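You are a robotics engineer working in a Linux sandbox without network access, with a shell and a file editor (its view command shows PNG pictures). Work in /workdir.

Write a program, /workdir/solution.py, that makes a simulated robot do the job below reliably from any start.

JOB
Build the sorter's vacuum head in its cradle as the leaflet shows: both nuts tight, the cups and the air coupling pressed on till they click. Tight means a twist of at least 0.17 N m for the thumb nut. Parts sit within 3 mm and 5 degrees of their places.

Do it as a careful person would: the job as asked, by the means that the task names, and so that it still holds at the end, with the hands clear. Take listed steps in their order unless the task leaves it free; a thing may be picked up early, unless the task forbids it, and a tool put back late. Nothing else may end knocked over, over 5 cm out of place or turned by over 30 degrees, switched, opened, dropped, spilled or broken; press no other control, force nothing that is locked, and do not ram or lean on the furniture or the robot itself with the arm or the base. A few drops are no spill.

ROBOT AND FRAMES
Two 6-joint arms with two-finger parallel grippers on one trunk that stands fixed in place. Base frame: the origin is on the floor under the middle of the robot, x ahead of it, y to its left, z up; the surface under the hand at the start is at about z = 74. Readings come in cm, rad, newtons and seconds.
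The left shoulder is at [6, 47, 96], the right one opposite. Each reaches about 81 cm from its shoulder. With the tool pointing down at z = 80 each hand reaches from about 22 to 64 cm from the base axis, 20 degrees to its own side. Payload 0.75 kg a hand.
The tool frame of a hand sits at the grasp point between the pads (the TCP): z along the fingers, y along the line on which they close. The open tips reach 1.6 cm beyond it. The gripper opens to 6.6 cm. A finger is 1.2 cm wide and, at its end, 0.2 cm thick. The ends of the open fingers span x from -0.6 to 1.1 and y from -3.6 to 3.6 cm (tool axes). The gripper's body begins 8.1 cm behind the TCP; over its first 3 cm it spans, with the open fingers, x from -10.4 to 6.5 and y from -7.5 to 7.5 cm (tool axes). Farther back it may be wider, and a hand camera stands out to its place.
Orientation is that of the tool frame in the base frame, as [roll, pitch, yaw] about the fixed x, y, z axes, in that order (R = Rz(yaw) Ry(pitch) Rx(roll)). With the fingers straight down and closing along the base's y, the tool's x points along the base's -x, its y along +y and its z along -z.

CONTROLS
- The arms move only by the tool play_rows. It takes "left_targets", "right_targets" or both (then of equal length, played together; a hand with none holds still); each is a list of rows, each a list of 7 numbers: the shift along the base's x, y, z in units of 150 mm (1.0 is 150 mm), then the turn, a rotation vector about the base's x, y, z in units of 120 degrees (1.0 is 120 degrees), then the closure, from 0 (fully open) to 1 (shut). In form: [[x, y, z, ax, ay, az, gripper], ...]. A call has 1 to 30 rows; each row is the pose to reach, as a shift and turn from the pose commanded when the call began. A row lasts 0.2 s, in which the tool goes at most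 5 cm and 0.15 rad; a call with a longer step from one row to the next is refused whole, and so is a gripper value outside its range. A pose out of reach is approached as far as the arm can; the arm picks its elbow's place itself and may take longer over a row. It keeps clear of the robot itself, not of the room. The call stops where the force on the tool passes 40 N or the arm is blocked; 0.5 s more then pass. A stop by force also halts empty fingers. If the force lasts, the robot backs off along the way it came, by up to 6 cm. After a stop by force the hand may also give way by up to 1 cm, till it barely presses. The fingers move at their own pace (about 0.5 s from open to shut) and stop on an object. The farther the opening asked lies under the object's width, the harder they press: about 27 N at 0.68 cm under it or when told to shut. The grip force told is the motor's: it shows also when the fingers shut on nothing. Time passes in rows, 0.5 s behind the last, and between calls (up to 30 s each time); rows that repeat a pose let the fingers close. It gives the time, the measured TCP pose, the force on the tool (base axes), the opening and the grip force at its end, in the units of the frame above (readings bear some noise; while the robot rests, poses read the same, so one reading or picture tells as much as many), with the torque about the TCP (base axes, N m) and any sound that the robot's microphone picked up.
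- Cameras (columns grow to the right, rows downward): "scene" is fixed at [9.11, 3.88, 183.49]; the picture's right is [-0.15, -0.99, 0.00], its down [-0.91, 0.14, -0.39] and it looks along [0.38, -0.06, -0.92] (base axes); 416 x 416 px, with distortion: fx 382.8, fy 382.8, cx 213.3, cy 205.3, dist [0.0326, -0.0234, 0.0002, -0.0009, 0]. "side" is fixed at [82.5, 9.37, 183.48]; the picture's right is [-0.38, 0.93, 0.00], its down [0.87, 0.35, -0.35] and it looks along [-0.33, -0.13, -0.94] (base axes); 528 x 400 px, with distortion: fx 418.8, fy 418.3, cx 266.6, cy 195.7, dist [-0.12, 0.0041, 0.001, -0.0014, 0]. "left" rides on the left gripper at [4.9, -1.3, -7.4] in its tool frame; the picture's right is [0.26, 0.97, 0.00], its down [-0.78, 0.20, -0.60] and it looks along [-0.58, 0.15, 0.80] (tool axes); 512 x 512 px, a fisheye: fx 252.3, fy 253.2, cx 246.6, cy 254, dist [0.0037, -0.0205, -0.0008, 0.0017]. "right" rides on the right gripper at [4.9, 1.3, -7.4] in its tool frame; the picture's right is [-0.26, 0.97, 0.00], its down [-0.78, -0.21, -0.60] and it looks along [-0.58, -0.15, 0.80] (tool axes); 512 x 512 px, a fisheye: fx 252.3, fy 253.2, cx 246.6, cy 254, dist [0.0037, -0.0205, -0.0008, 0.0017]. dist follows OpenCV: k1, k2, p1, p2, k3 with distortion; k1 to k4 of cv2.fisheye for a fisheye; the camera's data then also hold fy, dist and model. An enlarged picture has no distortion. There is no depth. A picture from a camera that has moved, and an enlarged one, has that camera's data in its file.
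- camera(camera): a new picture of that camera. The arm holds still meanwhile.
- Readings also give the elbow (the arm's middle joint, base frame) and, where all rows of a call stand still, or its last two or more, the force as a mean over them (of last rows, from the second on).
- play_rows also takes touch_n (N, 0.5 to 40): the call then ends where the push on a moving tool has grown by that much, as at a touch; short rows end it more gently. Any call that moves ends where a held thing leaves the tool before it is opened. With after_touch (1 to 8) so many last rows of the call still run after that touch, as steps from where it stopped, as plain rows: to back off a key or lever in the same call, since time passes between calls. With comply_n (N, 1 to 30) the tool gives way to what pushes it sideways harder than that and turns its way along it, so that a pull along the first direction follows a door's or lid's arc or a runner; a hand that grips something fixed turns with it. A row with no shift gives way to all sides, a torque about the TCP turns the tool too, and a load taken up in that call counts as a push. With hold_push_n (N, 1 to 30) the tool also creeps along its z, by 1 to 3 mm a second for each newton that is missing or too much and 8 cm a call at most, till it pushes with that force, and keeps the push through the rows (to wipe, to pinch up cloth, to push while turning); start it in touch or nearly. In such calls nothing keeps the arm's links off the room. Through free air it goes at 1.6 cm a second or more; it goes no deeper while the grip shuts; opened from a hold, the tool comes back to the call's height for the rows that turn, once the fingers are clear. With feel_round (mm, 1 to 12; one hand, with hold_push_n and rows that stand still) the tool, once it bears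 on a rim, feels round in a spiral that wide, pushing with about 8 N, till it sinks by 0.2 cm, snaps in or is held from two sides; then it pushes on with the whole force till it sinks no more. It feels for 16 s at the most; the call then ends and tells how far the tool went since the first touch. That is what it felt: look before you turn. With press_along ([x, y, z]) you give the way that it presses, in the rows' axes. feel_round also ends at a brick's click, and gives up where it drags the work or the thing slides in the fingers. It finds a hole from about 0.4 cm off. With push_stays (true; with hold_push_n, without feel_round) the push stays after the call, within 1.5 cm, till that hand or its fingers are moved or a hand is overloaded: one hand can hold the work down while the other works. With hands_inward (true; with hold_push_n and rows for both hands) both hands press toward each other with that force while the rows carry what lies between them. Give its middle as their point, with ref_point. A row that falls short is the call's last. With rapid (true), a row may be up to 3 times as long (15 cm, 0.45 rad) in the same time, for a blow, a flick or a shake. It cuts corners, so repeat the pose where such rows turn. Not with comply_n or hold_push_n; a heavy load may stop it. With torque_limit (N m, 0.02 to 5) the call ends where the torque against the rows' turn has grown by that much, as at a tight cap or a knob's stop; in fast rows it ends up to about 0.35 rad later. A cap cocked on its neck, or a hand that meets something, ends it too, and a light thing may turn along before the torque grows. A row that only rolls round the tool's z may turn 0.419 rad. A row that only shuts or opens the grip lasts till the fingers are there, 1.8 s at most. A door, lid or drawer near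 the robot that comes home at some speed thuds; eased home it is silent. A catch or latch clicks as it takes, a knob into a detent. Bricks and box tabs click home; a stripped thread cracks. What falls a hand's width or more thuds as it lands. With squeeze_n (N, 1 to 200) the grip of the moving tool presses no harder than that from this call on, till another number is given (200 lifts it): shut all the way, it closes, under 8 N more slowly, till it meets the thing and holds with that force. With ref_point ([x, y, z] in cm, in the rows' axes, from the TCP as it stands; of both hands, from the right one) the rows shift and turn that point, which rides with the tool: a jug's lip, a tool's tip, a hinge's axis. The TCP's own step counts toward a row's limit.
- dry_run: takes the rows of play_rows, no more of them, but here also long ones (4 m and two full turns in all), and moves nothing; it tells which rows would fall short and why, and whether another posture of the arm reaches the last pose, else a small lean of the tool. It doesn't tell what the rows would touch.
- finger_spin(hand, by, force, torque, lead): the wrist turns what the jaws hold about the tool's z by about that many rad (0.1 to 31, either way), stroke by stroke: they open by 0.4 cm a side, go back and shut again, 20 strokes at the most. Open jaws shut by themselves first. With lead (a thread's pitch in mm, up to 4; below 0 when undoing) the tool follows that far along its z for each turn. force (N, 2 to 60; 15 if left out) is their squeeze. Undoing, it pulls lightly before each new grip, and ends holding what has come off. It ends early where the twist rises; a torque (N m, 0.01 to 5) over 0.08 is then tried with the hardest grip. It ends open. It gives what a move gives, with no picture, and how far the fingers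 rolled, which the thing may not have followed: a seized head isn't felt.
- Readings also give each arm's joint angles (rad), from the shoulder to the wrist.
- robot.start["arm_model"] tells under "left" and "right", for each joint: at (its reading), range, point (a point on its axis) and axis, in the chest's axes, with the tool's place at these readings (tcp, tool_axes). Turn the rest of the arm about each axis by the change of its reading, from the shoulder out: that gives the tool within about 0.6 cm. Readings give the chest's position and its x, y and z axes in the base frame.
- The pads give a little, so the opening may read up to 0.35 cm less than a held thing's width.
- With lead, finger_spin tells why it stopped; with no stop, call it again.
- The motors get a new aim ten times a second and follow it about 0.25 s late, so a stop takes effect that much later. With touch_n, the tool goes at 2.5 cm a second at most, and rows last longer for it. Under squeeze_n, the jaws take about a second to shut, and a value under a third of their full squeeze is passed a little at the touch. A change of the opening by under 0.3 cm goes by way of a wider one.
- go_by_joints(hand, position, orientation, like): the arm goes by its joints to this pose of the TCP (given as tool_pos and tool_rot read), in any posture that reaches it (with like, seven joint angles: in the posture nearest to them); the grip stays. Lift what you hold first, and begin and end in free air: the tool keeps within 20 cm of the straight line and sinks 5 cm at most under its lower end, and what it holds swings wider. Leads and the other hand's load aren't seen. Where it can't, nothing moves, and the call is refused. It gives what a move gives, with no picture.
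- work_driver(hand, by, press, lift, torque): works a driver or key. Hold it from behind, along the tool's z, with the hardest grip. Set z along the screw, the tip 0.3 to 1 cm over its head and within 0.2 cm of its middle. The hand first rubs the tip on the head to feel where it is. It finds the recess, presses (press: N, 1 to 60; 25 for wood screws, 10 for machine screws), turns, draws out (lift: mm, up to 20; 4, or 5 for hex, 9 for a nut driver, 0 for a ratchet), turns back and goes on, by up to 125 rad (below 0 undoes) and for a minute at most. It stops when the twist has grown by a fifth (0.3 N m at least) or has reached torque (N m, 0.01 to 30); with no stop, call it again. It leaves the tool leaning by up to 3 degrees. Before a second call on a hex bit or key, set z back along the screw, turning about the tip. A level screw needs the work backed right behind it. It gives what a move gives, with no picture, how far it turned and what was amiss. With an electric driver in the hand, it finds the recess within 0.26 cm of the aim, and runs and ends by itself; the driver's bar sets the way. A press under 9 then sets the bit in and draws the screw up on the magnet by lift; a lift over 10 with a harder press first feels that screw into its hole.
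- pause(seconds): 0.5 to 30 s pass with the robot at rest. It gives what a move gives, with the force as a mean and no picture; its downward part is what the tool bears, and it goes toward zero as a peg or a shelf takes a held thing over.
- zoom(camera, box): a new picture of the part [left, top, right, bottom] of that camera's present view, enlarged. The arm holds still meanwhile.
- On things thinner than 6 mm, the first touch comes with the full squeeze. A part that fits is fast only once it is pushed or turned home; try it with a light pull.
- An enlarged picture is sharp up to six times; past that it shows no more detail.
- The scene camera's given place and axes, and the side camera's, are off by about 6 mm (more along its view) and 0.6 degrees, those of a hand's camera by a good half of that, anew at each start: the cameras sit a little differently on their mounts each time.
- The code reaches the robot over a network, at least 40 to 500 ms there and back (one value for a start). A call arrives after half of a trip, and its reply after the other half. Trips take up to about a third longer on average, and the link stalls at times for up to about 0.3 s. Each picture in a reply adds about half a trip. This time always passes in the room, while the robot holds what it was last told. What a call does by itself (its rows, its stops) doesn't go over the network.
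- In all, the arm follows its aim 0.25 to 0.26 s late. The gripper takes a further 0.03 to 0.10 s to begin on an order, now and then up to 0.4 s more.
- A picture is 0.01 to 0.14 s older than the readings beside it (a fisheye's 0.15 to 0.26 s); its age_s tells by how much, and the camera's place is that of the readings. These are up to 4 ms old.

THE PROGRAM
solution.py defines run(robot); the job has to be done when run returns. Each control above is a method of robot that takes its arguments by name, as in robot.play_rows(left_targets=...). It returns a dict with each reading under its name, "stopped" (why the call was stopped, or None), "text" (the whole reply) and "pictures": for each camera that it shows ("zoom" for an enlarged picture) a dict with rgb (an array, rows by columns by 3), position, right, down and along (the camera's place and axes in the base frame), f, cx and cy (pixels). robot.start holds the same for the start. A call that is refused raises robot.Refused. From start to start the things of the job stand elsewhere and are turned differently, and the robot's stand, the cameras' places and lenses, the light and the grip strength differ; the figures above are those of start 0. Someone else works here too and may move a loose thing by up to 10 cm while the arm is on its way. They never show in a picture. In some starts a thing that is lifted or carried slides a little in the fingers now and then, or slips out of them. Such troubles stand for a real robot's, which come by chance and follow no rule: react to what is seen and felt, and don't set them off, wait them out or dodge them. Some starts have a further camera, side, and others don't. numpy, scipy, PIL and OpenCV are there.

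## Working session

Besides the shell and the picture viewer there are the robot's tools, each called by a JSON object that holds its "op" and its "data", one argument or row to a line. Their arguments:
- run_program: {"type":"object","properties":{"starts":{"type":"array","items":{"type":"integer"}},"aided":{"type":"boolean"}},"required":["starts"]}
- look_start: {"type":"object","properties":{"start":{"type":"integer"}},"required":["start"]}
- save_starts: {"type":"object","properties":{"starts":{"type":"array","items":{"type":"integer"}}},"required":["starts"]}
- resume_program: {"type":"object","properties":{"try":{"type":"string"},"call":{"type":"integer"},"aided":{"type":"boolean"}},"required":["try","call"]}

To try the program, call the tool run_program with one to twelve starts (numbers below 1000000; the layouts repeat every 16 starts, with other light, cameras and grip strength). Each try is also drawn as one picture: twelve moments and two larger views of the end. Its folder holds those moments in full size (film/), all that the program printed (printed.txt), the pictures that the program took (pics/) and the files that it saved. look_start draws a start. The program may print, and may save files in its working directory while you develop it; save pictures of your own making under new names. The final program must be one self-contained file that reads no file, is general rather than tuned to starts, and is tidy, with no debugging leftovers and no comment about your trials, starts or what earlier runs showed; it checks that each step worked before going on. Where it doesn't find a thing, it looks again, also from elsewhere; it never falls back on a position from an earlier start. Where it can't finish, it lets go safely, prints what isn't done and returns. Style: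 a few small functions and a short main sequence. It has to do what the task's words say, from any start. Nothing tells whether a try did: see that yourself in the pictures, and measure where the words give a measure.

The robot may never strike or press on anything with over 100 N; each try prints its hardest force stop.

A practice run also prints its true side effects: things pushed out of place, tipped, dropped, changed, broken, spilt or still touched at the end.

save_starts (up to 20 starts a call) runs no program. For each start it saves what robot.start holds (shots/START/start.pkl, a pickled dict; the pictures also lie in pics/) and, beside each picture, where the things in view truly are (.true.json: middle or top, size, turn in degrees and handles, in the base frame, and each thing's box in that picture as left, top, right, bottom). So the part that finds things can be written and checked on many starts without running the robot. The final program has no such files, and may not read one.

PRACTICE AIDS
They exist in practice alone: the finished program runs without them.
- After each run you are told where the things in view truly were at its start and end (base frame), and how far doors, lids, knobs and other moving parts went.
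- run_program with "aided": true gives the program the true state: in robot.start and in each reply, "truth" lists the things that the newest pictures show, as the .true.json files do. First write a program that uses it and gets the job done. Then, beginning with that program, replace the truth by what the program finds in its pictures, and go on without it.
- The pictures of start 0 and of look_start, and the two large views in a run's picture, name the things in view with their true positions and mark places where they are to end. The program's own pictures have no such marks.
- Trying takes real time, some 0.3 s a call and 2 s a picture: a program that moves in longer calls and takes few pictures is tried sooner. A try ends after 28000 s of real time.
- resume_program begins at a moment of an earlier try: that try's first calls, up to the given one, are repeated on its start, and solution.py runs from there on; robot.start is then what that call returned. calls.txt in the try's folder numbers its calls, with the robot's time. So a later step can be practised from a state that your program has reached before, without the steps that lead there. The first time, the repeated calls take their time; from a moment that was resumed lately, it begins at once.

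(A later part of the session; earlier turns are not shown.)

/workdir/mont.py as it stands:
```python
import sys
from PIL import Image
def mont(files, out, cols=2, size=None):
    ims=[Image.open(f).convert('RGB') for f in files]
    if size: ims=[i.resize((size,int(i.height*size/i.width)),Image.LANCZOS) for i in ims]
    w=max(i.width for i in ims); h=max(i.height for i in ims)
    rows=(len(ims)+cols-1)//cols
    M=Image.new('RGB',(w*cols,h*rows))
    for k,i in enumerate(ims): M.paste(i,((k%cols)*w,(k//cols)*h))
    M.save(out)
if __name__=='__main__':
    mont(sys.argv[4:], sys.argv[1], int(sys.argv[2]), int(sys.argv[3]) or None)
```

View /workdir/pics/a.png

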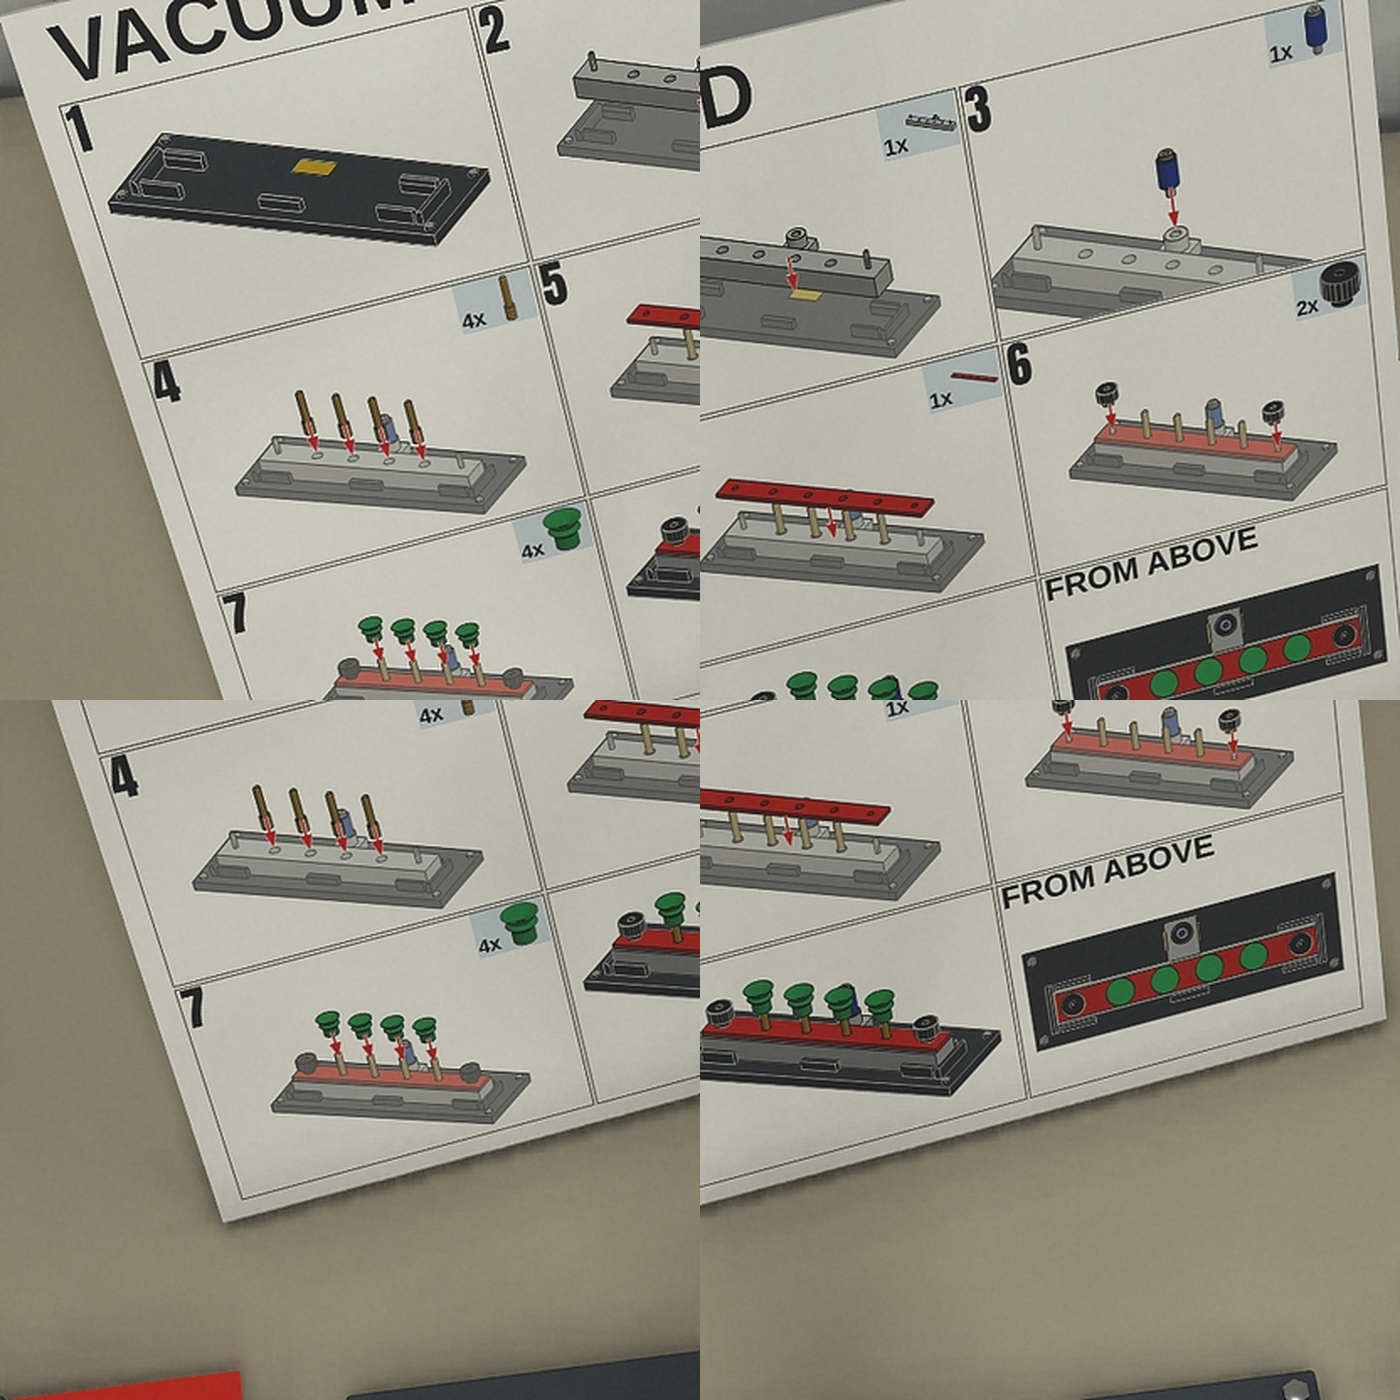

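View /workdir/pics/b.png

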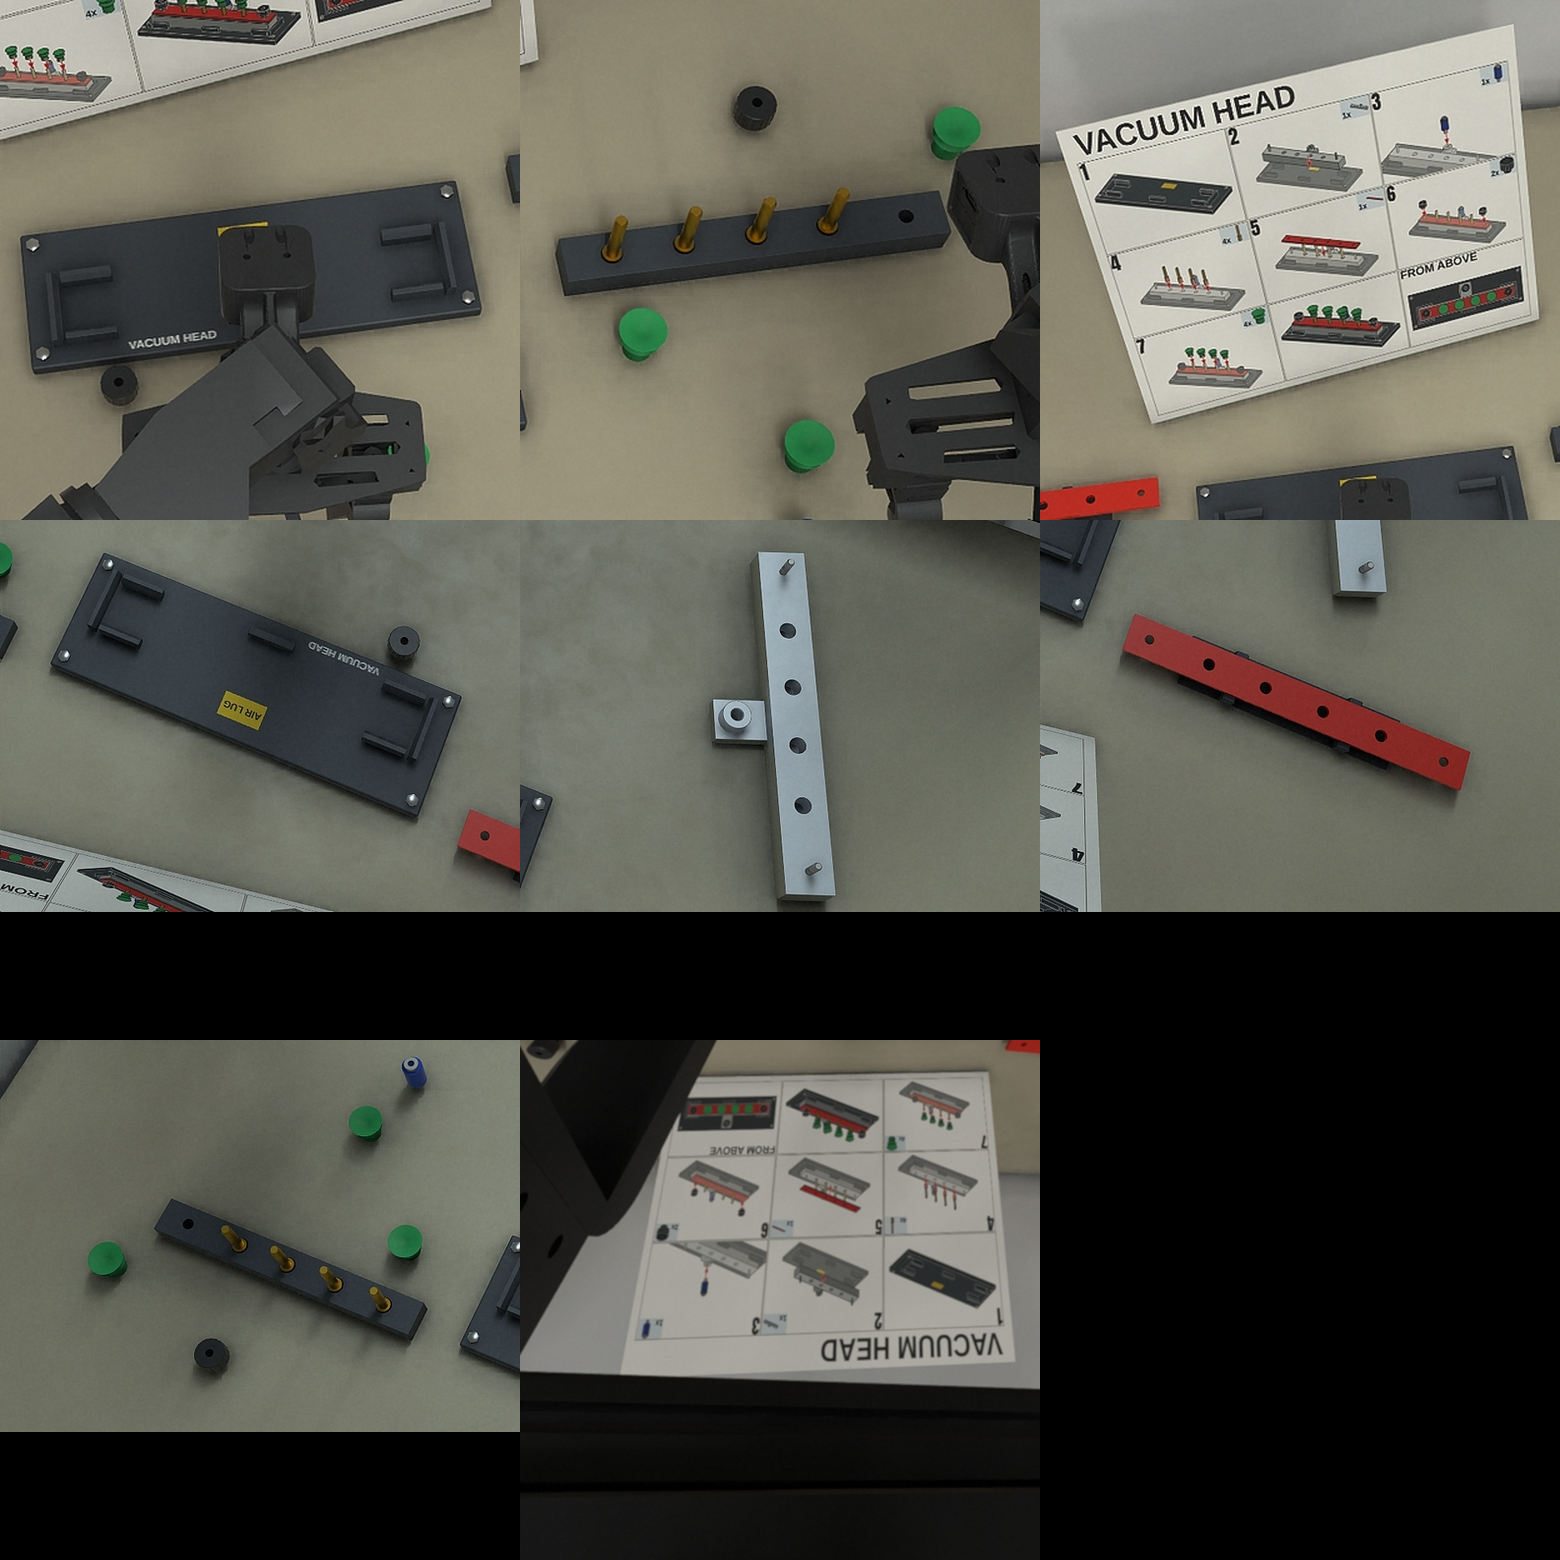

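```bash
cd /workdir; python3 mont.py pics/a.png 4 416 $(for i in $(seq 0 15); do echo shots/$i/pics/000_scene.png; done); cat > lay.py <<'EOF'
import pickle, json, glob
for i in range(16):
    s=pickle.load(open(f'shots/{i}/start.pkl','rb'))
    th={}
    for f in glob.glob(f'shots/{i}/pics/*.true.json'):
        for t in json.load(open(f))['things']:
            th[(t['name'],tuple(t['centre']))]=t
    print('start',i,list(s['pictures']), s['left_tool_pos'], s['right_tool_pos'], s['chest position'], s['chest axes'][0])
    print('  scene',s['pictures']['scene']['position'],s['pictures']['scene']['f'],s['pictures']['scene']['rgb'].shape, 'side', s['pictures'].get('side',{}).get('position'), s['pictures']['left']['f'],s['pictures']['left']['cx'],s['pictures']['left']['cy'],s['pictures']['left']['rgb'].shape)
    for k in sorted(th):
        t=th[k]; print('    ',t['name'],t['centre'],t['size'],t['yaw'])
EOF
python3 lay.py > lay.txt; grep -v -e "cup" -e nut -e stem lay.txt
```

```text
start 0 ['scene', 'right', 'left', 'side'] [35.12, 1.88, 95.46] [36.65, -31.53, 99.05] [-0.0, -0.01, 95.99] [1.0, -0.0004, 0.0]
  scene [  9.11   3.88 183.49] 382.8 (416, 416, 3) side [ 82.5    9.37 183.48] 252.3 246.6 254.0 (512, 512, 3)
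     air coupling [43.0, -30.0, 76.1] [1.8, 1.8, 4.3] 42.0
     keeper plate [63.0, 33.0, 75.8] [27.0, 3.0, 0.5] -90.0
     manifold block [41.1, 28.8, 76.4] [27.0, 7.6, 4.8] -159.0
start 1 ['scene', 'right', 'left', 'side'] [35.07, 2.82, 100.08] [33.94, -24.47, 105.92] [0.01, 0.0, 96.01] [1.0, -0.0004, 0.0]
  scene [ 26.65  14.21 188.91] 422.6 (416, 416, 3) side [ 89.12  20.   217.34] 252.3 246.6 254.0 (512, 512, 3)
     air coupling [31.7, -29.0, 76.1] [1.8, 1.8, 4.3] 118.0
     keeper plate [63.0, 33.0, 75.8] [27.0, 3.0, 0.5] -90.0
     manifold block [38.5, 10.1, 76.4] [27.0, 7.6, 4.8] -155.0
start 2 ['scene', 'right', 'left', 'side'] [28.02, 7.2, 107.95] [40.41, -33.33, 97.83] [0.01, -0.01, 96.0] [1.0, 0.0, 0.0]
  scene [ 14.82 -37.42 217.24] 561.4 (416, 416, 3) side [ 79.63 -10.31 183.6 ] 252.3 246.6 254.0 (512, 512, 3)
     air coupling [56.2, -25.2, 76.1] [1.8, 1.8, 4.3] 108.0
     keeper plate [63.0, 33.0, 75.8] [27.0, 3.0, 0.5] -90.0
     manifold block [47.0, 9.8, 76.4] [27.0, 7.6, 4.8] -110.0
start 3 ['scene', 'right', 'left', 'side'] [34.76, 5.88, 102.65] [34.1, -34.1, 108.68] [-0.01, -0.01, 95.99] [1.0, 0.0, 0.0]
  scene [ 25.26  -4.71 190.72] 384.6 (416, 416, 3) side [ 82.91 -47.33 172.95] 252.3 246.6 254.0 (512, 512, 3)
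     air coupling [63.6, -49.9, 76.1] [1.8, 1.8, 4.3] 63.0
     keeper plate [63.0, 33.0, 75.8] [27.0, 3.0, 0.5] -90.0
     manifold block [42.4, 31.0, 76.4] [27.0, 7.6, 4.8] -66.0
start 4 ['scene', 'right', 'left', 'side'] [27.97, 7.03, 106.35] [36.88, -19.51, 99.76] [0.0, -0.0, 96.0] [1.0, -0.0004, 0.0]
  scene [ 10.02   0.66 218.67] 554.4 (416, 416, 3) side [ 63.38 -14.8  184.91] 252.3 246.6 254.0 (512, 512, 3)
     air coupling [56.0, -30.8, 76.1] [1.8, 1.8, 4.3] 78.0
     keeper plate [63.0, 33.0, 75.8] [27.0, 3.0, 0.5] -90.0
     manifold block [44.0, 20.1, 76.4] [27.0, 7.6, 4.8] -160.0
start 5 ['scene', 'right', 'left', 'side'] [34.83, 5.49, 101.83] [37.42, -29.52, 104.96] [0.0, 0.01, 96.0] [1.0, -0.0004, 0.0]
  scene [ 16.37  13.97 184.06] 364.5 (416, 416, 3) side [ 57.61 -31.69 184.04] 252.3 246.6 254.0 (512, 512, 3)
     air coupling [55.4, -43.4, 76.1] [1.8, 1.8, 4.3] 148.0
     keeper plate [63.0, 33.0, 75.8] [27.0, 3.0, 0.5] -90.0
     manifold block [41.5, 30.0, 76.4] [27.0, 7.6, 4.8] 61.0
start 6 ['scene', 'right', 'left', 'side'] [34.99, 3.91, 98.83] [37.06, -36.6, 99.71] [0.02, -0.0, 96.01] [1.0, 0.0, 0.0]
  scene [ 29.01 -38.15 183.55] 416.4 (416, 416, 3) side [ -6.1   18.34 215.68] 252.3 246.6 254.0 (512, 512, 3)
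     air coupling [64.5, -47.0, 74.9] [1.8, 1.8, 4.3] -176.0
     keeper plate [63.0, 33.0, 75.8] [27.0, 3.0, 0.5] -90.0
     manifold block [42.3, 18.1, 76.4] [27.0, 7.6, 4.8] 73.0
start 7 ['scene', 'right', 'left', 'side'] [27.61, 8.44, 108.2] [34.06, -24.17, 107.07] [-0.01, 0.01, 96.02] [1.0, -0.0004, 0.0]
  scene [ 16.66  29.58 181.04] 374.3 (416, 416, 3) side [ 89.86  30.66 213.31] 252.3 246.6 254.0 (512, 512, 3)
     air coupling [48.1, -23.1, 76.1] [1.8, 1.8, 4.3] 44.0
     keeper plate [63.0, 33.0, 75.8] [27.0, 3.0, 0.5] -90.0
     manifold block [43.3, 42.9, 76.4] [27.0, 7.6, 4.8] -40.0
start 8 ['scene', 'right', 'left', 'side'] [34.35, 7.93, 102.81] [32.69, -26.06, 104.22] [-0.01, -0.01, 96.0] [1.0, -0.0004, 0.0]
  scene [ 11.47 -25.19 223.34] 534.4 (416, 416, 3) side [ 74.73 -12.13 190.21] 252.3 246.6 254.0 (512, 512, 3)
     air coupling [45.7, -32.9, 76.1] [1.8, 1.8, 4.3] -176.0
     keeper plate [63.0, 33.0, 75.8] [27.0, 3.0, 0.5] -90.0
     manifold block [41.1, 41.1, 76.4] [27.0, 7.6, 4.8] -115.0
start 9 ['scene', 'right', 'left', 'side'] [34.93, 4.62, 102.58] [35.36, -22.26, 106.0] [0.01, 0.01, 95.97] [1.0, -0.0004, 0.0]
  scene [  7.56 -25.89 214.38] 539.0 (416, 416, 3) side [ 73.28 -12.83 181.67] 252.3 246.6 254.0 (512, 512, 3)
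     air coupling [75.2, -27.3, 76.1] [1.8, 1.8, 4.3] 165.0
     keeper plate [63.0, 33.0, 75.8] [27.0, 3.0, 0.5] -90.0
     manifold block [44.5, 35.7, 76.4] [27.0, 7.6, 4.8] 111.0
start 10 ['scene', 'right', 'left', 'side'] [35.15, 1.03, 95.5] [41.57, -29.27, 101.01] [-0.0, -0.0, 96.0] [1.0, -0.0004, 0.0]
  scene [  9.33  38.7  212.75] 522.9 (416, 416, 3) side [ 77.87 -11.   180.41] 252.3 246.6 254.0 (512, 512, 3)
     air coupling [42.5, -39.0, 76.1] [1.8, 1.8, 4.3] 16.0
     keeper plate [63.0, 33.0, 75.8] [27.0, 3.0, 0.5] -90.0
     leaflet [77.6, 6.1, 87.3] [42.0, 19.3, 26.5] -92.0
     manifold block [43.7, 28.2, 76.4] [27.0, 7.6, 4.8] -86.0
start 11 ['scene', 'right', 'left', 'side'] [27.96, 7.32, 107.74] [41.71, -27.82, 102.38] [-0.0, -0.01, 96.0] [1.0, -0.0004, 0.0]
  scene [ 14.63  32.19 217.25] 561.4 (416, 416, 3) side [ 59.37   0.33 188.53] 252.3 246.6 254.0 (512, 512, 3)
     air coupling [46.9, -8.3, 76.1] [1.8, 1.8, 4.3] -12.0
     keeper plate [63.0, 33.0, 75.8] [27.0, 3.0, 0.5] -90.0
     manifold block [41.1, 28.7, 76.4] [27.0, 7.6, 4.8] 134.0
start 12 ['scene', 'right', 'left', 'side'] [28.3, 5.46, 106.69] [39.31, -25.86, 104.85] [-0.0, 0.0, 96.0] [1.0, -0.0004, 0.0]
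  scene [ 73.66 -18.05 188.82] 358.9 (416, 416, 3) side [ 12.53   3.96 188.85] 252.3 246.6 254.0 (512, 512, 3)
     air coupling [58.4, -19.1, 76.1] [1.8, 1.8, 4.3] 110.0
     keeper plate [63.0, 33.0, 75.8] [27.0, 3.0, 0.5] -90.0
     manifold block [38.8, 40.4, 76.4] [27.0, 7.6, 4.8] 24.0
start 13 ['scene', 'right', 'left', 'side'] [28.78, 0.24, 104.64] [37.37, -33.67, 103.45] [-0.02, -0.02, 96.0] [1.0, 0.0, 0.0]
  scene [-12.41  -1.02 150.18] 197.0 (416, 416, 3) side [ 53.19 -13.82 191.56] 252.3 246.6 254.0 (512, 512, 3)
     air coupling [47.7, -12.1, 76.1] [1.8, 1.8, 4.3] -100.0
     keeper plate [63.0, 33.0, 75.8] [27.0, 3.0, 0.5] -90.0
     manifold block [42.1, 20.3, 76.4] [27.0, 7.6, 4.8] 4.0
start 14 ['scene', 'right', 'left', 'side'] [35.15, -0.09, 95.52] [33.39, -33.66, 102.51] [0.01, -0.01, 96.01] [1.0, -0.0004, 0.0]
  scene [ -6.07 -19.19 218.11] 506.7 (416, 416, 3) side [ 69.25   7.91 188.75] 252.3 246.6 254.0 (512, 512, 3)
     air coupling [38.5, -11.2, 76.1] [1.8, 1.8, 4.3] 47.0
     keeper plate [63.0, 33.0, 75.8] [27.0, 3.0, 0.5] -90.0
     manifold block [39.6, 22.7, 76.4] [27.0, 7.6, 4.8] -136.0
start 15 ['scene', 'right', 'left', 'side'] [35.13, 1.04, 95.42] [34.1, -24.13, 103.98] [-0.01, -0.0, 96.01] [1.0, -0.0004, 0.0]
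  scene [ 34.65  10.84 224.15] 496.0 (416, 416, 3) side [-1.3000e-01 -5.5320e+01  1.5824e+02] 252.3 246.6 254.0 (512, 512, 3)
     air coupling [48.3, -30.7, 76.1] [1.8, 1.8, 4.3] 37.0
     keeper plate [63.0, 33.0, 75.8] [27.0, 3.0, 0.5] -90.0
     manifold block [37.8, 20.3, 76.4] [27.0, 7.6, 4.8] 78.0
```

View /workdir/pics/a.png

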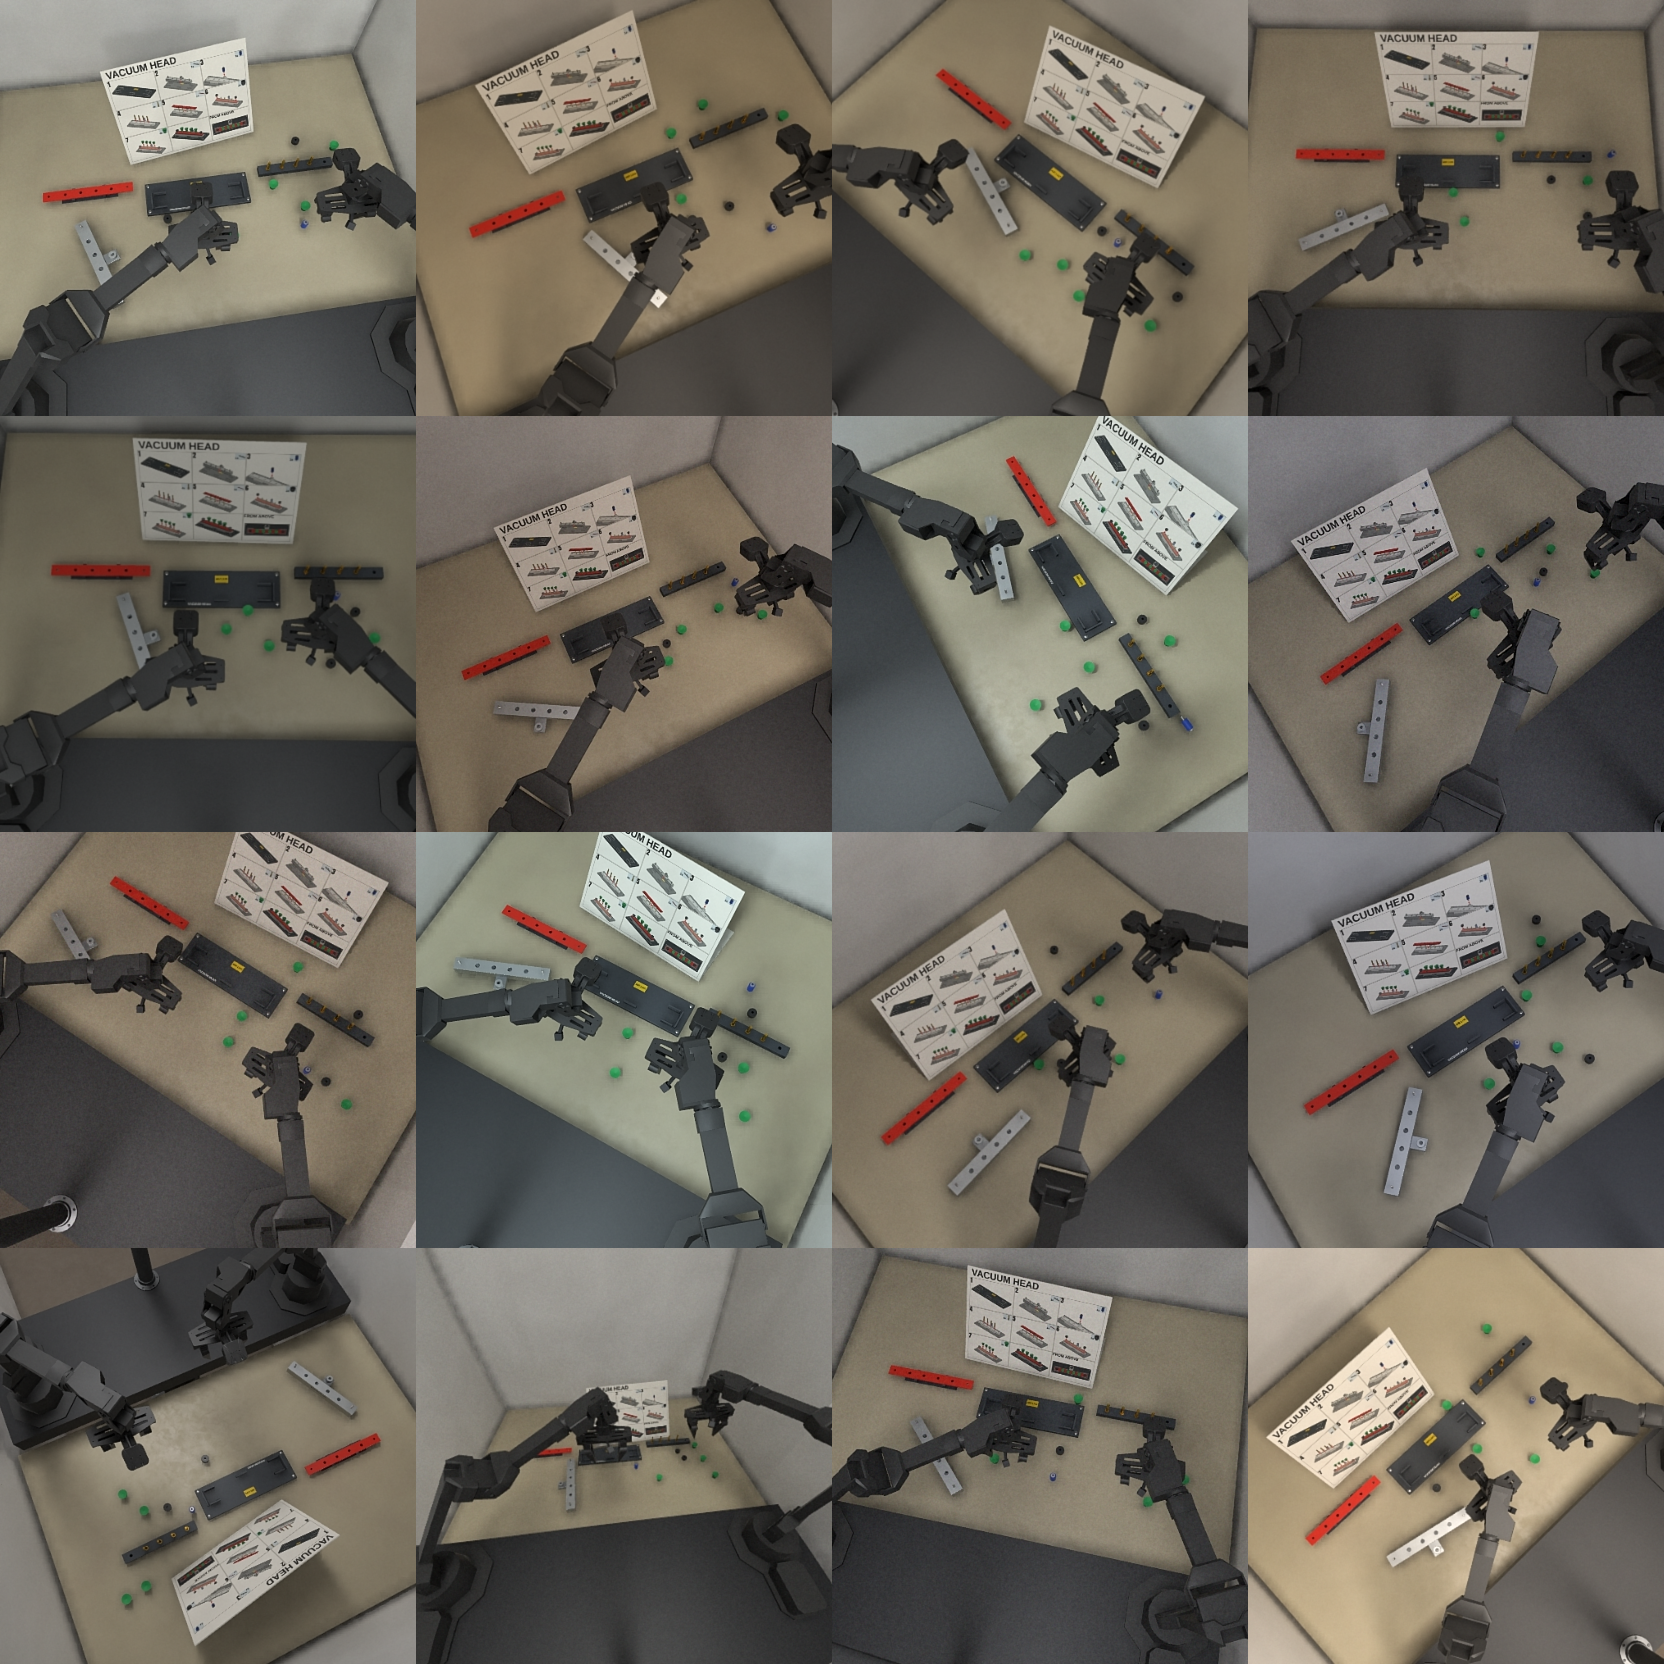

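```bash
cd /workdir; grep -e start -e "cup" -e nut lay.txt | cut -c1-90 | sed 's/\[2.9, 2.9, 2.6\]//; s/\[2.5, 2.5, 2.2\]//' | paste -s -d' ' | sed 's/start/\nstart/g; s/  */ /g'; grep stem lay.txt | sort | uniq -c; grep -h -o '"name": "air coupling"[^}]*' shots/6/pics/*.true.json;  grep -h -o '"name": "leaflet"[^}]*' shots/*/pics/*.true.json
```

```text
start 0 ['scene', 'right', 'left', 'side'] [35.12, 1.88, 95.46] [36.65, -31.53, 99.05] [-0 suction cup [42.6, -8.8, 75.3] -57.0 suction cup [48.9, -31.8, 75.3] -180.0 suction cup [57.4, -23.7, 75.3] 107.0 suction cup [68.4, -46.1, 75.3] 12.0 thumb nut [50.8, 10.0, 75.1] 170.0 thumb nut [72.1, -34.2, 75.1] 6.0 
start 1 ['scene', 'right', 'left', 'side'] [35.07, 2.82, 100.08] [33.94, -24.47, 105.92] [ suction cup [48.8, -10.1, 75.3] -94.0 suction cup [60.0, -47.9, 75.3] -33.0 suction cup [67.9, -15.8, 75.3] -117.0 suction cup [72.5, -28.1, 75.3] -12.0 thumb nut [41.8, -21.5, 75.1] -39.0 thumb nut [42.4, -10.4, 75.1] -20.0 
start 2 ['scene', 'right', 'left', 'side'] [28.02, 7.2, 107.95] [40.41, -33.33, 97.83] [0. suction cup [38.0, -9.0, 75.3] -85.0 suction cup [38.9, -26.4, 75.3] 99.0 suction cup [42.4, -18.0, 75.3] 173.0 suction cup [44.8, -44.4, 75.3] -17.0 thumb nut [55.3, -45.4, 75.1] 47.0 thumb nut [56.3, -19.9, 75.1] -180.0 
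start 3 ['scene', 'right', 'left', 'side'] [34.76, 5.88, 102.65] [34.1, -34.1, 108.68] [-0 suction cup [42.4, -5.2, 75.3] 123.0 suction cup [51.1, -1.8, 75.3] -162.0 suction cup [55.3, -42.3, 75.3] 101.0 suction cup [69.0, -16.0, 75.3] -117.0 thumb nut [44.5, -42.0, 75.1] -74.0 thumb nut [55.6, -31.5, 75.1] -156.0 
start 4 ['scene', 'right', 'left', 'side'] [27.97, 7.03, 106.35] [36.88, -19.51, 99.76] [0 suction cup [42.0, -12.6, 75.3] -170.0 suction cup [44.5, -40.3, 75.3] 83.0 suction cup [46.5, -1.4, 75.3] -42.0 suction cup [51.8, -7.1, 75.3] 40.0 thumb nut [37.7, -28.7, 75.1] -159.0 thumb nut [51.8, -35.8, 75.1] 129.0 
start 5 ['scene', 'right', 'left', 'side'] [34.83, 5.49, 101.83] [37.42, -29.52, 104.96] [ suction cup [40.8, -10.7, 75.3] 96.0 suction cup [41.7, -45.2, 75.3] -107.0 suction cup [48.1, -19.4, 75.3] -18.0 suction cup [49.7, -33.8, 75.3] -75.0 thumb nut [46.1, -40.0, 75.1] -41.0 thumb nut [46.1, -13.1, 75.1] 159.0 
start 6 ['scene', 'right', 'left', 'side'] [34.99, 3.91, 98.83] [37.06, -36.6, 99.71] [0.0 suction cup [33.2, -24.7, 75.3] -83.0 suction cup [50.1, -23.0, 75.3] -25.0 suction cup [50.4, -10.0, 75.3] -132.0 suction cup [72.6, -27.3, 75.3] -110.0 thumb nut [54.6, -42.3, 75.1] 77.0 thumb nut [69.8, -18.5, 75.1] -6.0 
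start 7 ['scene', 'right', 'left', 'side'] [27.61, 8.44, 108.2] [34.06, -24.17, 107.07] [- suction cup [39.1, -40.0, 75.3] 170.0 suction cup [52.0, -1.0, 75.3] 102.0 suction cup [54.6, -35.4, 75.3] 134.0 suction cup [68.2, -16.5, 75.3] -124.0 thumb nut [49.9, -27.8, 75.1] 2.0 thumb nut [50.6, -6.4, 75.1] 89.0 
start 8 ['scene', 'right', 'left', 'side'] [34.35, 7.93, 102.81] [32.69, -26.06, 104.22] [ suction cup [40.3, -10.3, 75.3] -46.0 suction cup [43.7, -46.8, 75.3] -179.0 suction cup [48.8, -9.3, 75.3] 112.0 suction cup [70.3, -14.9, 75.3] 39.0 thumb nut [46.1, -39.0, 75.1] -25.0 thumb nut [67.8, -36.8, 75.1] 169.0 
start 9 ['scene', 'right', 'left', 'side'] [34.93, 4.62, 102.58] [35.36, -22.26, 106.0] [0 suction cup [35.5, -6.2, 75.3] 61.0 suction cup [41.6, -41.1, 75.3] 59.0 suction cup [46.8, -3.7, 75.3] 88.0 suction cup [53.2, -35.3, 75.3] -106.0 thumb nut [53.4, -29.1, 75.1] -128.0 thumb nut [68.7, -30.8, 75.1] -141.0 
start 10 ['scene', 'right', 'left', 'side'] [35.15, 1.03, 95.5] [41.57, -29.27, 101.01] [- suction cup [36.2, -15.4, 75.3] 95.0 suction cup [40.6, -4.5, 75.3] 146.0 suction cup [50.7, 2.2, 75.3] 87.0 suction cup [53.3, -24.9, 75.3] -172.0 thumb nut [46.8, -2.7, 75.1] -95.0 thumb nut [75.8, -27.8, 75.1] -164.0 
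start 11 ['scene', 'right', 'left', 'side'] [27.96, 7.32, 107.74] [41.71, -27.82, 102.38] suction cup [40.0, -16.9, 75.3] -156.0 suction cup [42.1, 3.9, 75.3] 33.0 suction cup [56.8, -19.2, 75.3] -36.0 suction cup [68.3, -32.7, 75.3] -43.0 thumb nut [32.8, -22.2, 75.1] 40.0 thumb nut [74.9, -36.2, 75.1] 114.0 
start 12 ['scene', 'right', 'left', 'side'] [28.3, 5.46, 106.69] [39.31, -25.86, 104.85] [ suction cup [44.5, -36.9, 75.3] -28.0 suction cup [52.2, -32.8, 75.3] 84.0 suction cup [72.9, -40.6, 75.3] 78.0 suction cup [73.7, -47.1, 75.3] -66.0 thumb nut [45.1, -8.4, 75.1] 136.0 thumb nut [54.3, -25.9, 75.1] -144.0 
start 13 ['scene', 'right', 'left', 'side'] [28.78, 0.24, 104.64] [37.37, -33.67, 103.45] suction cup [38.4, -47.8, 75.3] -23.0 suction cup [40.0, -21.7, 75.3] -165.0 suction cup [49.0, -46.2, 75.3] -165.0 suction cup [58.6, -45.2, 75.3] 58.0 thumb nut [50.7, -37.1, 75.1] -31.0 thumb nut [55.8, -35.1, 75.1] -23.0 
start 14 ['scene', 'right', 'left', 'side'] [35.15, -0.09, 95.52] [33.39, -33.66, 102.51] suction cup [36.9, -39.2, 75.3] 80.0 suction cup [40.6, 6.9, 75.3] -76.0 suction cup [45.7, -48.5, 75.3] 15.0 suction cup [65.0, -13.7, 75.3] -78.0 thumb nut [45.3, -38.1, 75.1] -73.0 thumb nut [47.3, -11.5, 75.1] -161.0 
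start 15 ['scene', 'right', 'left', 'side'] [35.13, 1.04, 95.42] [34.1, -24.13, 103.98] [- suction cup [34.8, -18.7, 75.3] 26.0 suction cup [48.9, -8.3, 75.3] -128.0 suction cup [65.1, -10.8, 75.3] -42.0 suction cup [74.2, -36.8, 75.3] -5.0 thumb nut [44.7, -41.1, 75.1] -114.0 thumb nut [48.9, 8.6, 75.1] -87.0
     15      brass stem [63.0, -23.0, 77.3] [1.2, 1.2, 5.8] -90.0
     16      brass stem [63.0, -27.5, 77.3] [1.2, 1.2, 5.8] -90.0
     16      brass stem [63.0, -32.0, 77.3] [1.2, 1.2, 5.8] -90.0
     16      brass stem [63.0, -36.5, 77.3] [1.2, 1.2, 5.8] -90.0
"name": "air coupling", "centre": [64.5, -47.0, 74.9], "size": [1.8, 1.8, 4.3], "yaw": -176.0, "tilt": 90, "foot_top_z": [73.6, 76.1]
"name": "air coupling", "centre": [64.5, -47.0, 74.9], "size": [1.8, 1.8, 4.3], "yaw": -176.0, "tilt": 90, "foot_top_z": [73.6, 76.1], "box": [208, 314, 231, 326]
"name": "air coupling", "centre": [64.5, -47.0, 74.9], "size": [1.8, 1.8, 4.3], "yaw": -176.0, "tilt": 90, "foot_top_z": [73.6, 76.1], "box": [348, 299, 362, 315]
"name": "air coupling", "centre": [64.5, -47.0, 74.9], "size": [1.8, 1.8, 4.3], "yaw": -176.0, "tilt": 90, "foot_top_z": [73.6, 76.1], "box": [362, 127, 374, 134]
"name": "leaflet", "centre": [77.6, 6.1, 87.3], "size": [42.0, 19.3, 26.5], "yaw": -92.0, "tilt": 0, "foot_top_z": [74.0, 100.5], "box": [49, 299, 325, 484]
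"name": "leaflet", "centre": [77.6, 6.1, 87.3], "size": [42.0, 19.3, 26.5], "yaw": -92.0, "tilt": 0, "foot_top_z": [74.0, 100.5], "box": [345, 222, 525, 425]
"name": "leaflet", "centre": [77.6, 6.1, 87.3], "size": [42.0, 19.3, 26.5], "yaw": -92.0, "tilt": 0, "foot_top_z": [74.0, 100.5], "box": [38, 76, 210, 249]
"name": "leaflet", "centre": [77.6, 6.1, 87.3], "size": [42.0, 19.3, 26.5], "yaw": -92.0, "tilt": 0, "foot_top_z": [74.0, 100.5], "box": [239, 231, 434, 356]
```

{"op": "look_start", "data": {
  "start": 6
}}

```text
clock: 0.0
left_tool_pos: [34.99, 3.91, 98.83]
left_tool_rot: [3.128, -0.011, 3.136]
left_wrist_force: [-0.3, -1.1, 0.2]
left_moment: [-0.04, -0.03, 0.0]
left_width: 6.6
left_grip_force: 0.1
left_joint angles: [0.979, 0.623, 0.0, 0.885, 0.0, 1.653, 0.974]
left_elbow: [18.49, 28.51, 116.9]
right_tool_pos: [37.06, -36.6, 99.71]
right_tool_rot: [-3.134, -0.012, -3.14]
right_wrist_force: [0.1, -0.3, 0.7]
right_moment: [0.02, -0.01, -0.01]
right_width: 6.6
right_grip_force: 0.0
right_joint angles: [0.325, -0.072, 0.0, 1.868, -0.003, 1.36, 0.323]
right_elbow: [9.59, -45.81, 126.3]
chest position: [0.02, -0.0, 96.01]
chest axes: [[1.0, 0.0, 0.0], [0.0, 1.0, 0.0], [0.0, 0.0, 1.0]]
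pictures: runs/003_start6/pics/000_scene.png, runs/003_start6/pics/000_right.png, runs/003_start6/pics/000_left.png, runs/003_start6/pics/000_side.png
```

```bash
cd /workdir; python3 mont.py pics/a.png 2 800 runs/003_start6/pics/000_*.png; python3 -c "import numpy, scipy, cv2, PIL, sys; print(sys.version, numpy.__version__, scipy.__version__, cv2.__version__, PIL.__version__)"; pip list 2>/dev/null | head -50
```

```text
3.13.15 (main, Aug  5 2026, 12:25:43) [GCC 15.3.0] 2.3.5 1.16.1 4.12.0 12.3.0
```

View /workdir/pics/a.png

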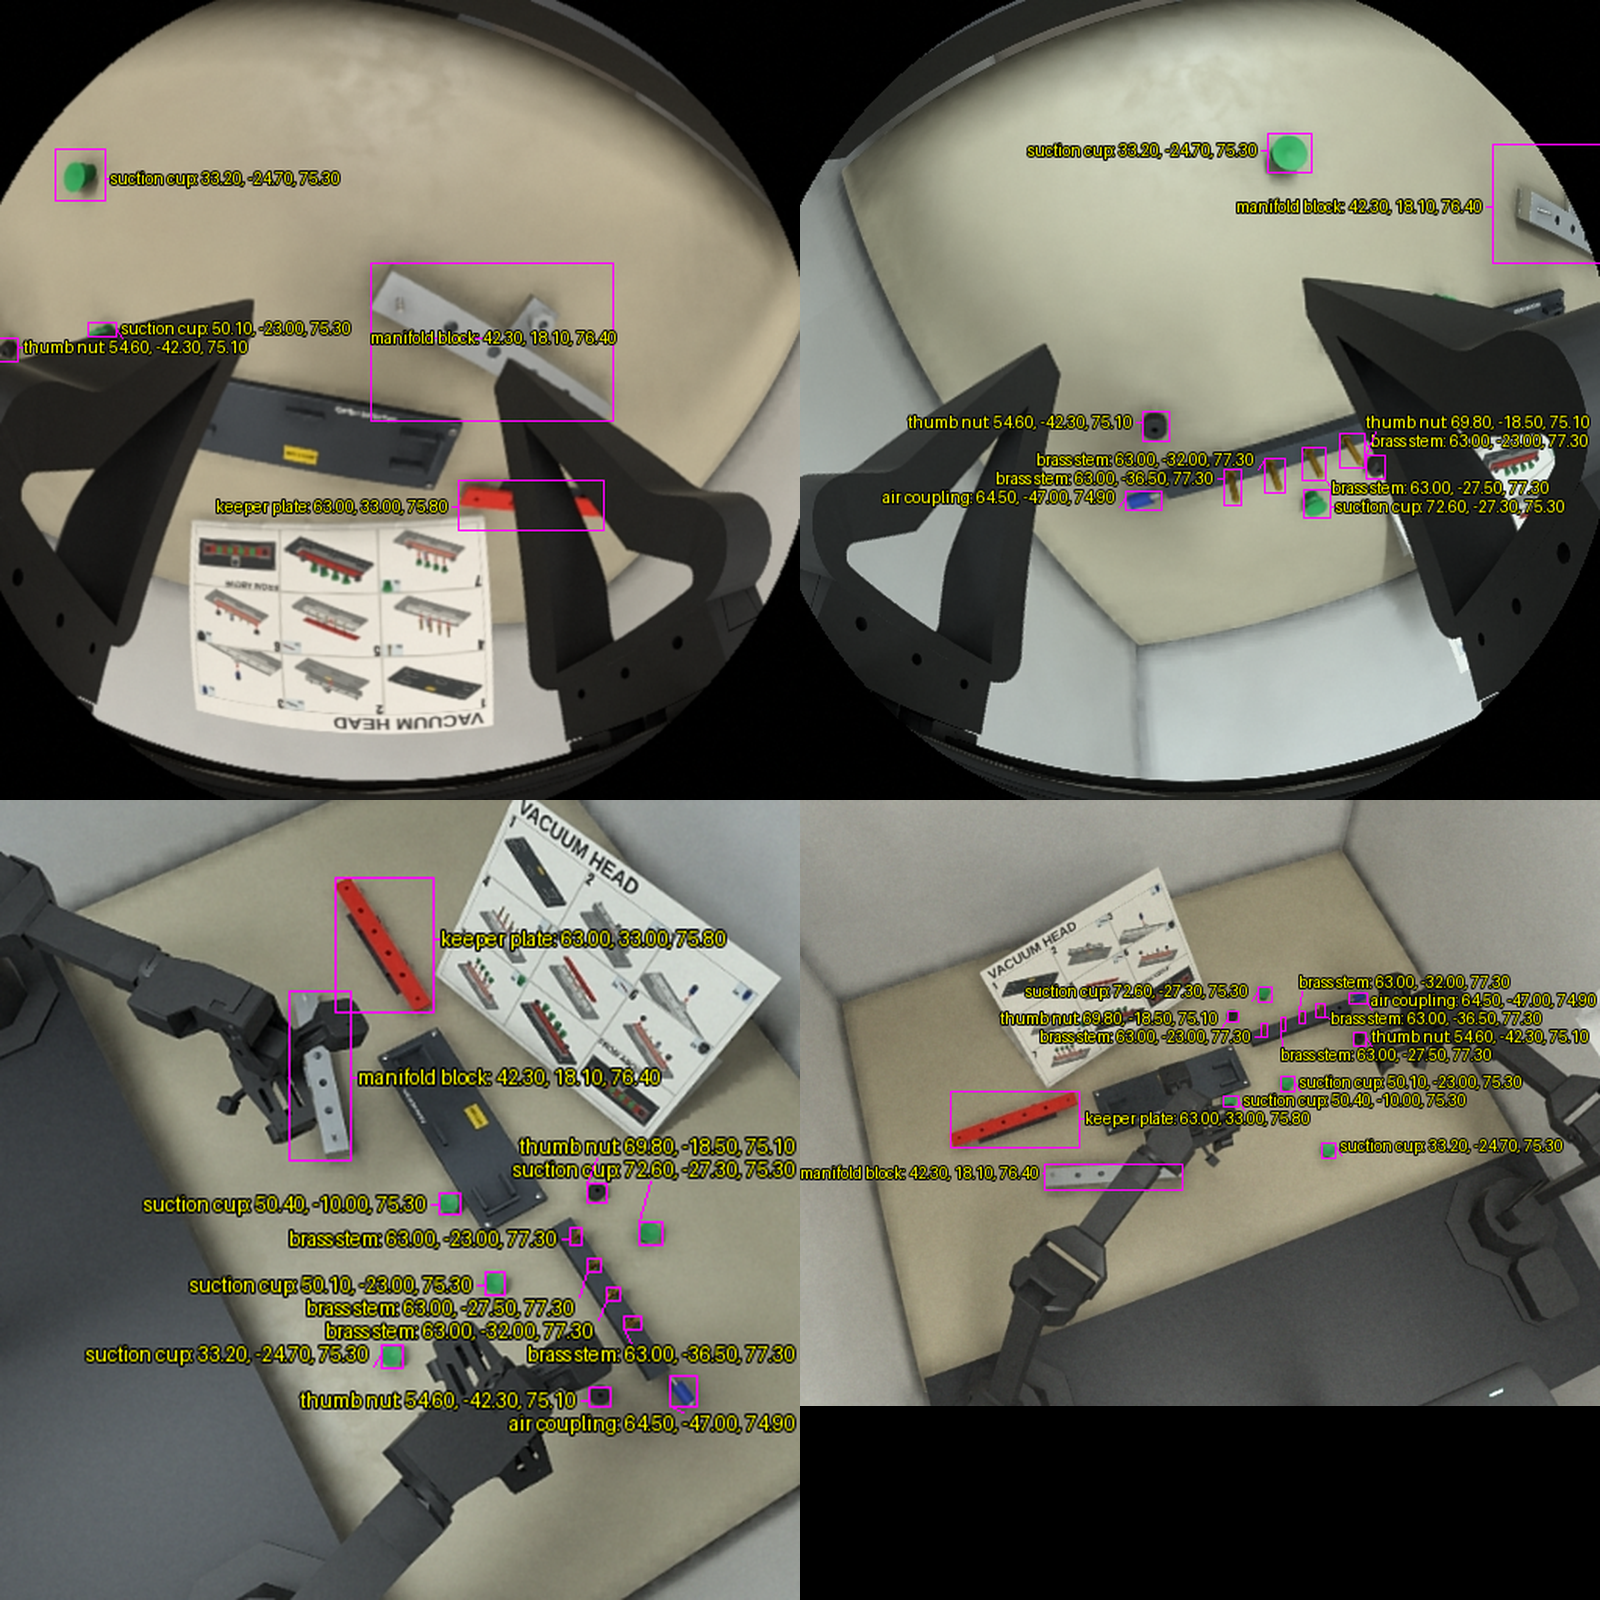

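```bash
cd /workdir; cat > m1.py <<'EOF'
import json, numpy as np
def cam(n): return json.load(open(f'runs/001_start0/pics/{n:03d}_zoom.json'))
def hit(c,u,v,z):
    d=np.array(c['along'])+np.array(c['right'])*(u-c['cx'])/c['f']+np.array(c['down'])*(v-c['cy'])/c['f']
    p=np.array(c['position']); return p+d*(z-p[2])/d[2]
c=cam(8); k=528/520
for n,(u,v) in dict(b1=(108,564),b2=(64,655),b3=(448,700),b4=(412,799),lab=(242,710),e1a=(114,573),e1b=(91,625),e2a=(432,699),e2b=(413,760),m=(272,638)).items():
    print(n,hit(c,u*k,(v-520)*k,75.2).round(1))
c=cam(9)
for n,(u,v,z) in dict(s1=(785,572,77),s2=(811,872,77),h1=(788,630,77),h2=(793,687,77),h3=(798,745,77),h4=(803,805,77),port=(737,714,77.5),c1=(758,552,77),c2=(804,553,77)).items():
    print(n,hit(c,(u-520)*k,(v-520)*k,z).round(1))
c=cam(10)
for n,(u,v,z) in dict(s1=(1149,639,76.1),s2=(1443,761,76.1)).items():
    print(n,hit(c,(u-1040)*k,(v-520)*k,z).round(1))
EOF
python3 m1.py
```

```text
b1 [ 53.9 -15.1  75.2]
b2 [ 62.5 -15.2  75.2]
b3 [54.1 15.3 75.2]
b4 [62.7 15.2 75.2]
lab [61.2  0.1 75.2]
e1a [ 54.5 -14.3  75.2]
e1b [ 59.3 -14.2  75.2]
e2a [54.5 14.  75.2]
e2b [59.7 14.3 75.2]
m [54.7  0.1 75.2]
s1 [29.8 27.1 77. ]
s2 [51.9 35.3 77. ]
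h1 [34.4 28.6 77. ]
h2 [38.7 30.3 77. ]
h3 [43.  31.9 77. ]
h4 [47.3 33.5 77. ]
port [42.6 26.8 77.5]
c1 [28.9 24.6 77. ]
c2 [27.6 28.  77. ]
s1 [63.4 21.4 76.1]
s2 [63.5 45.1 76.1]
```

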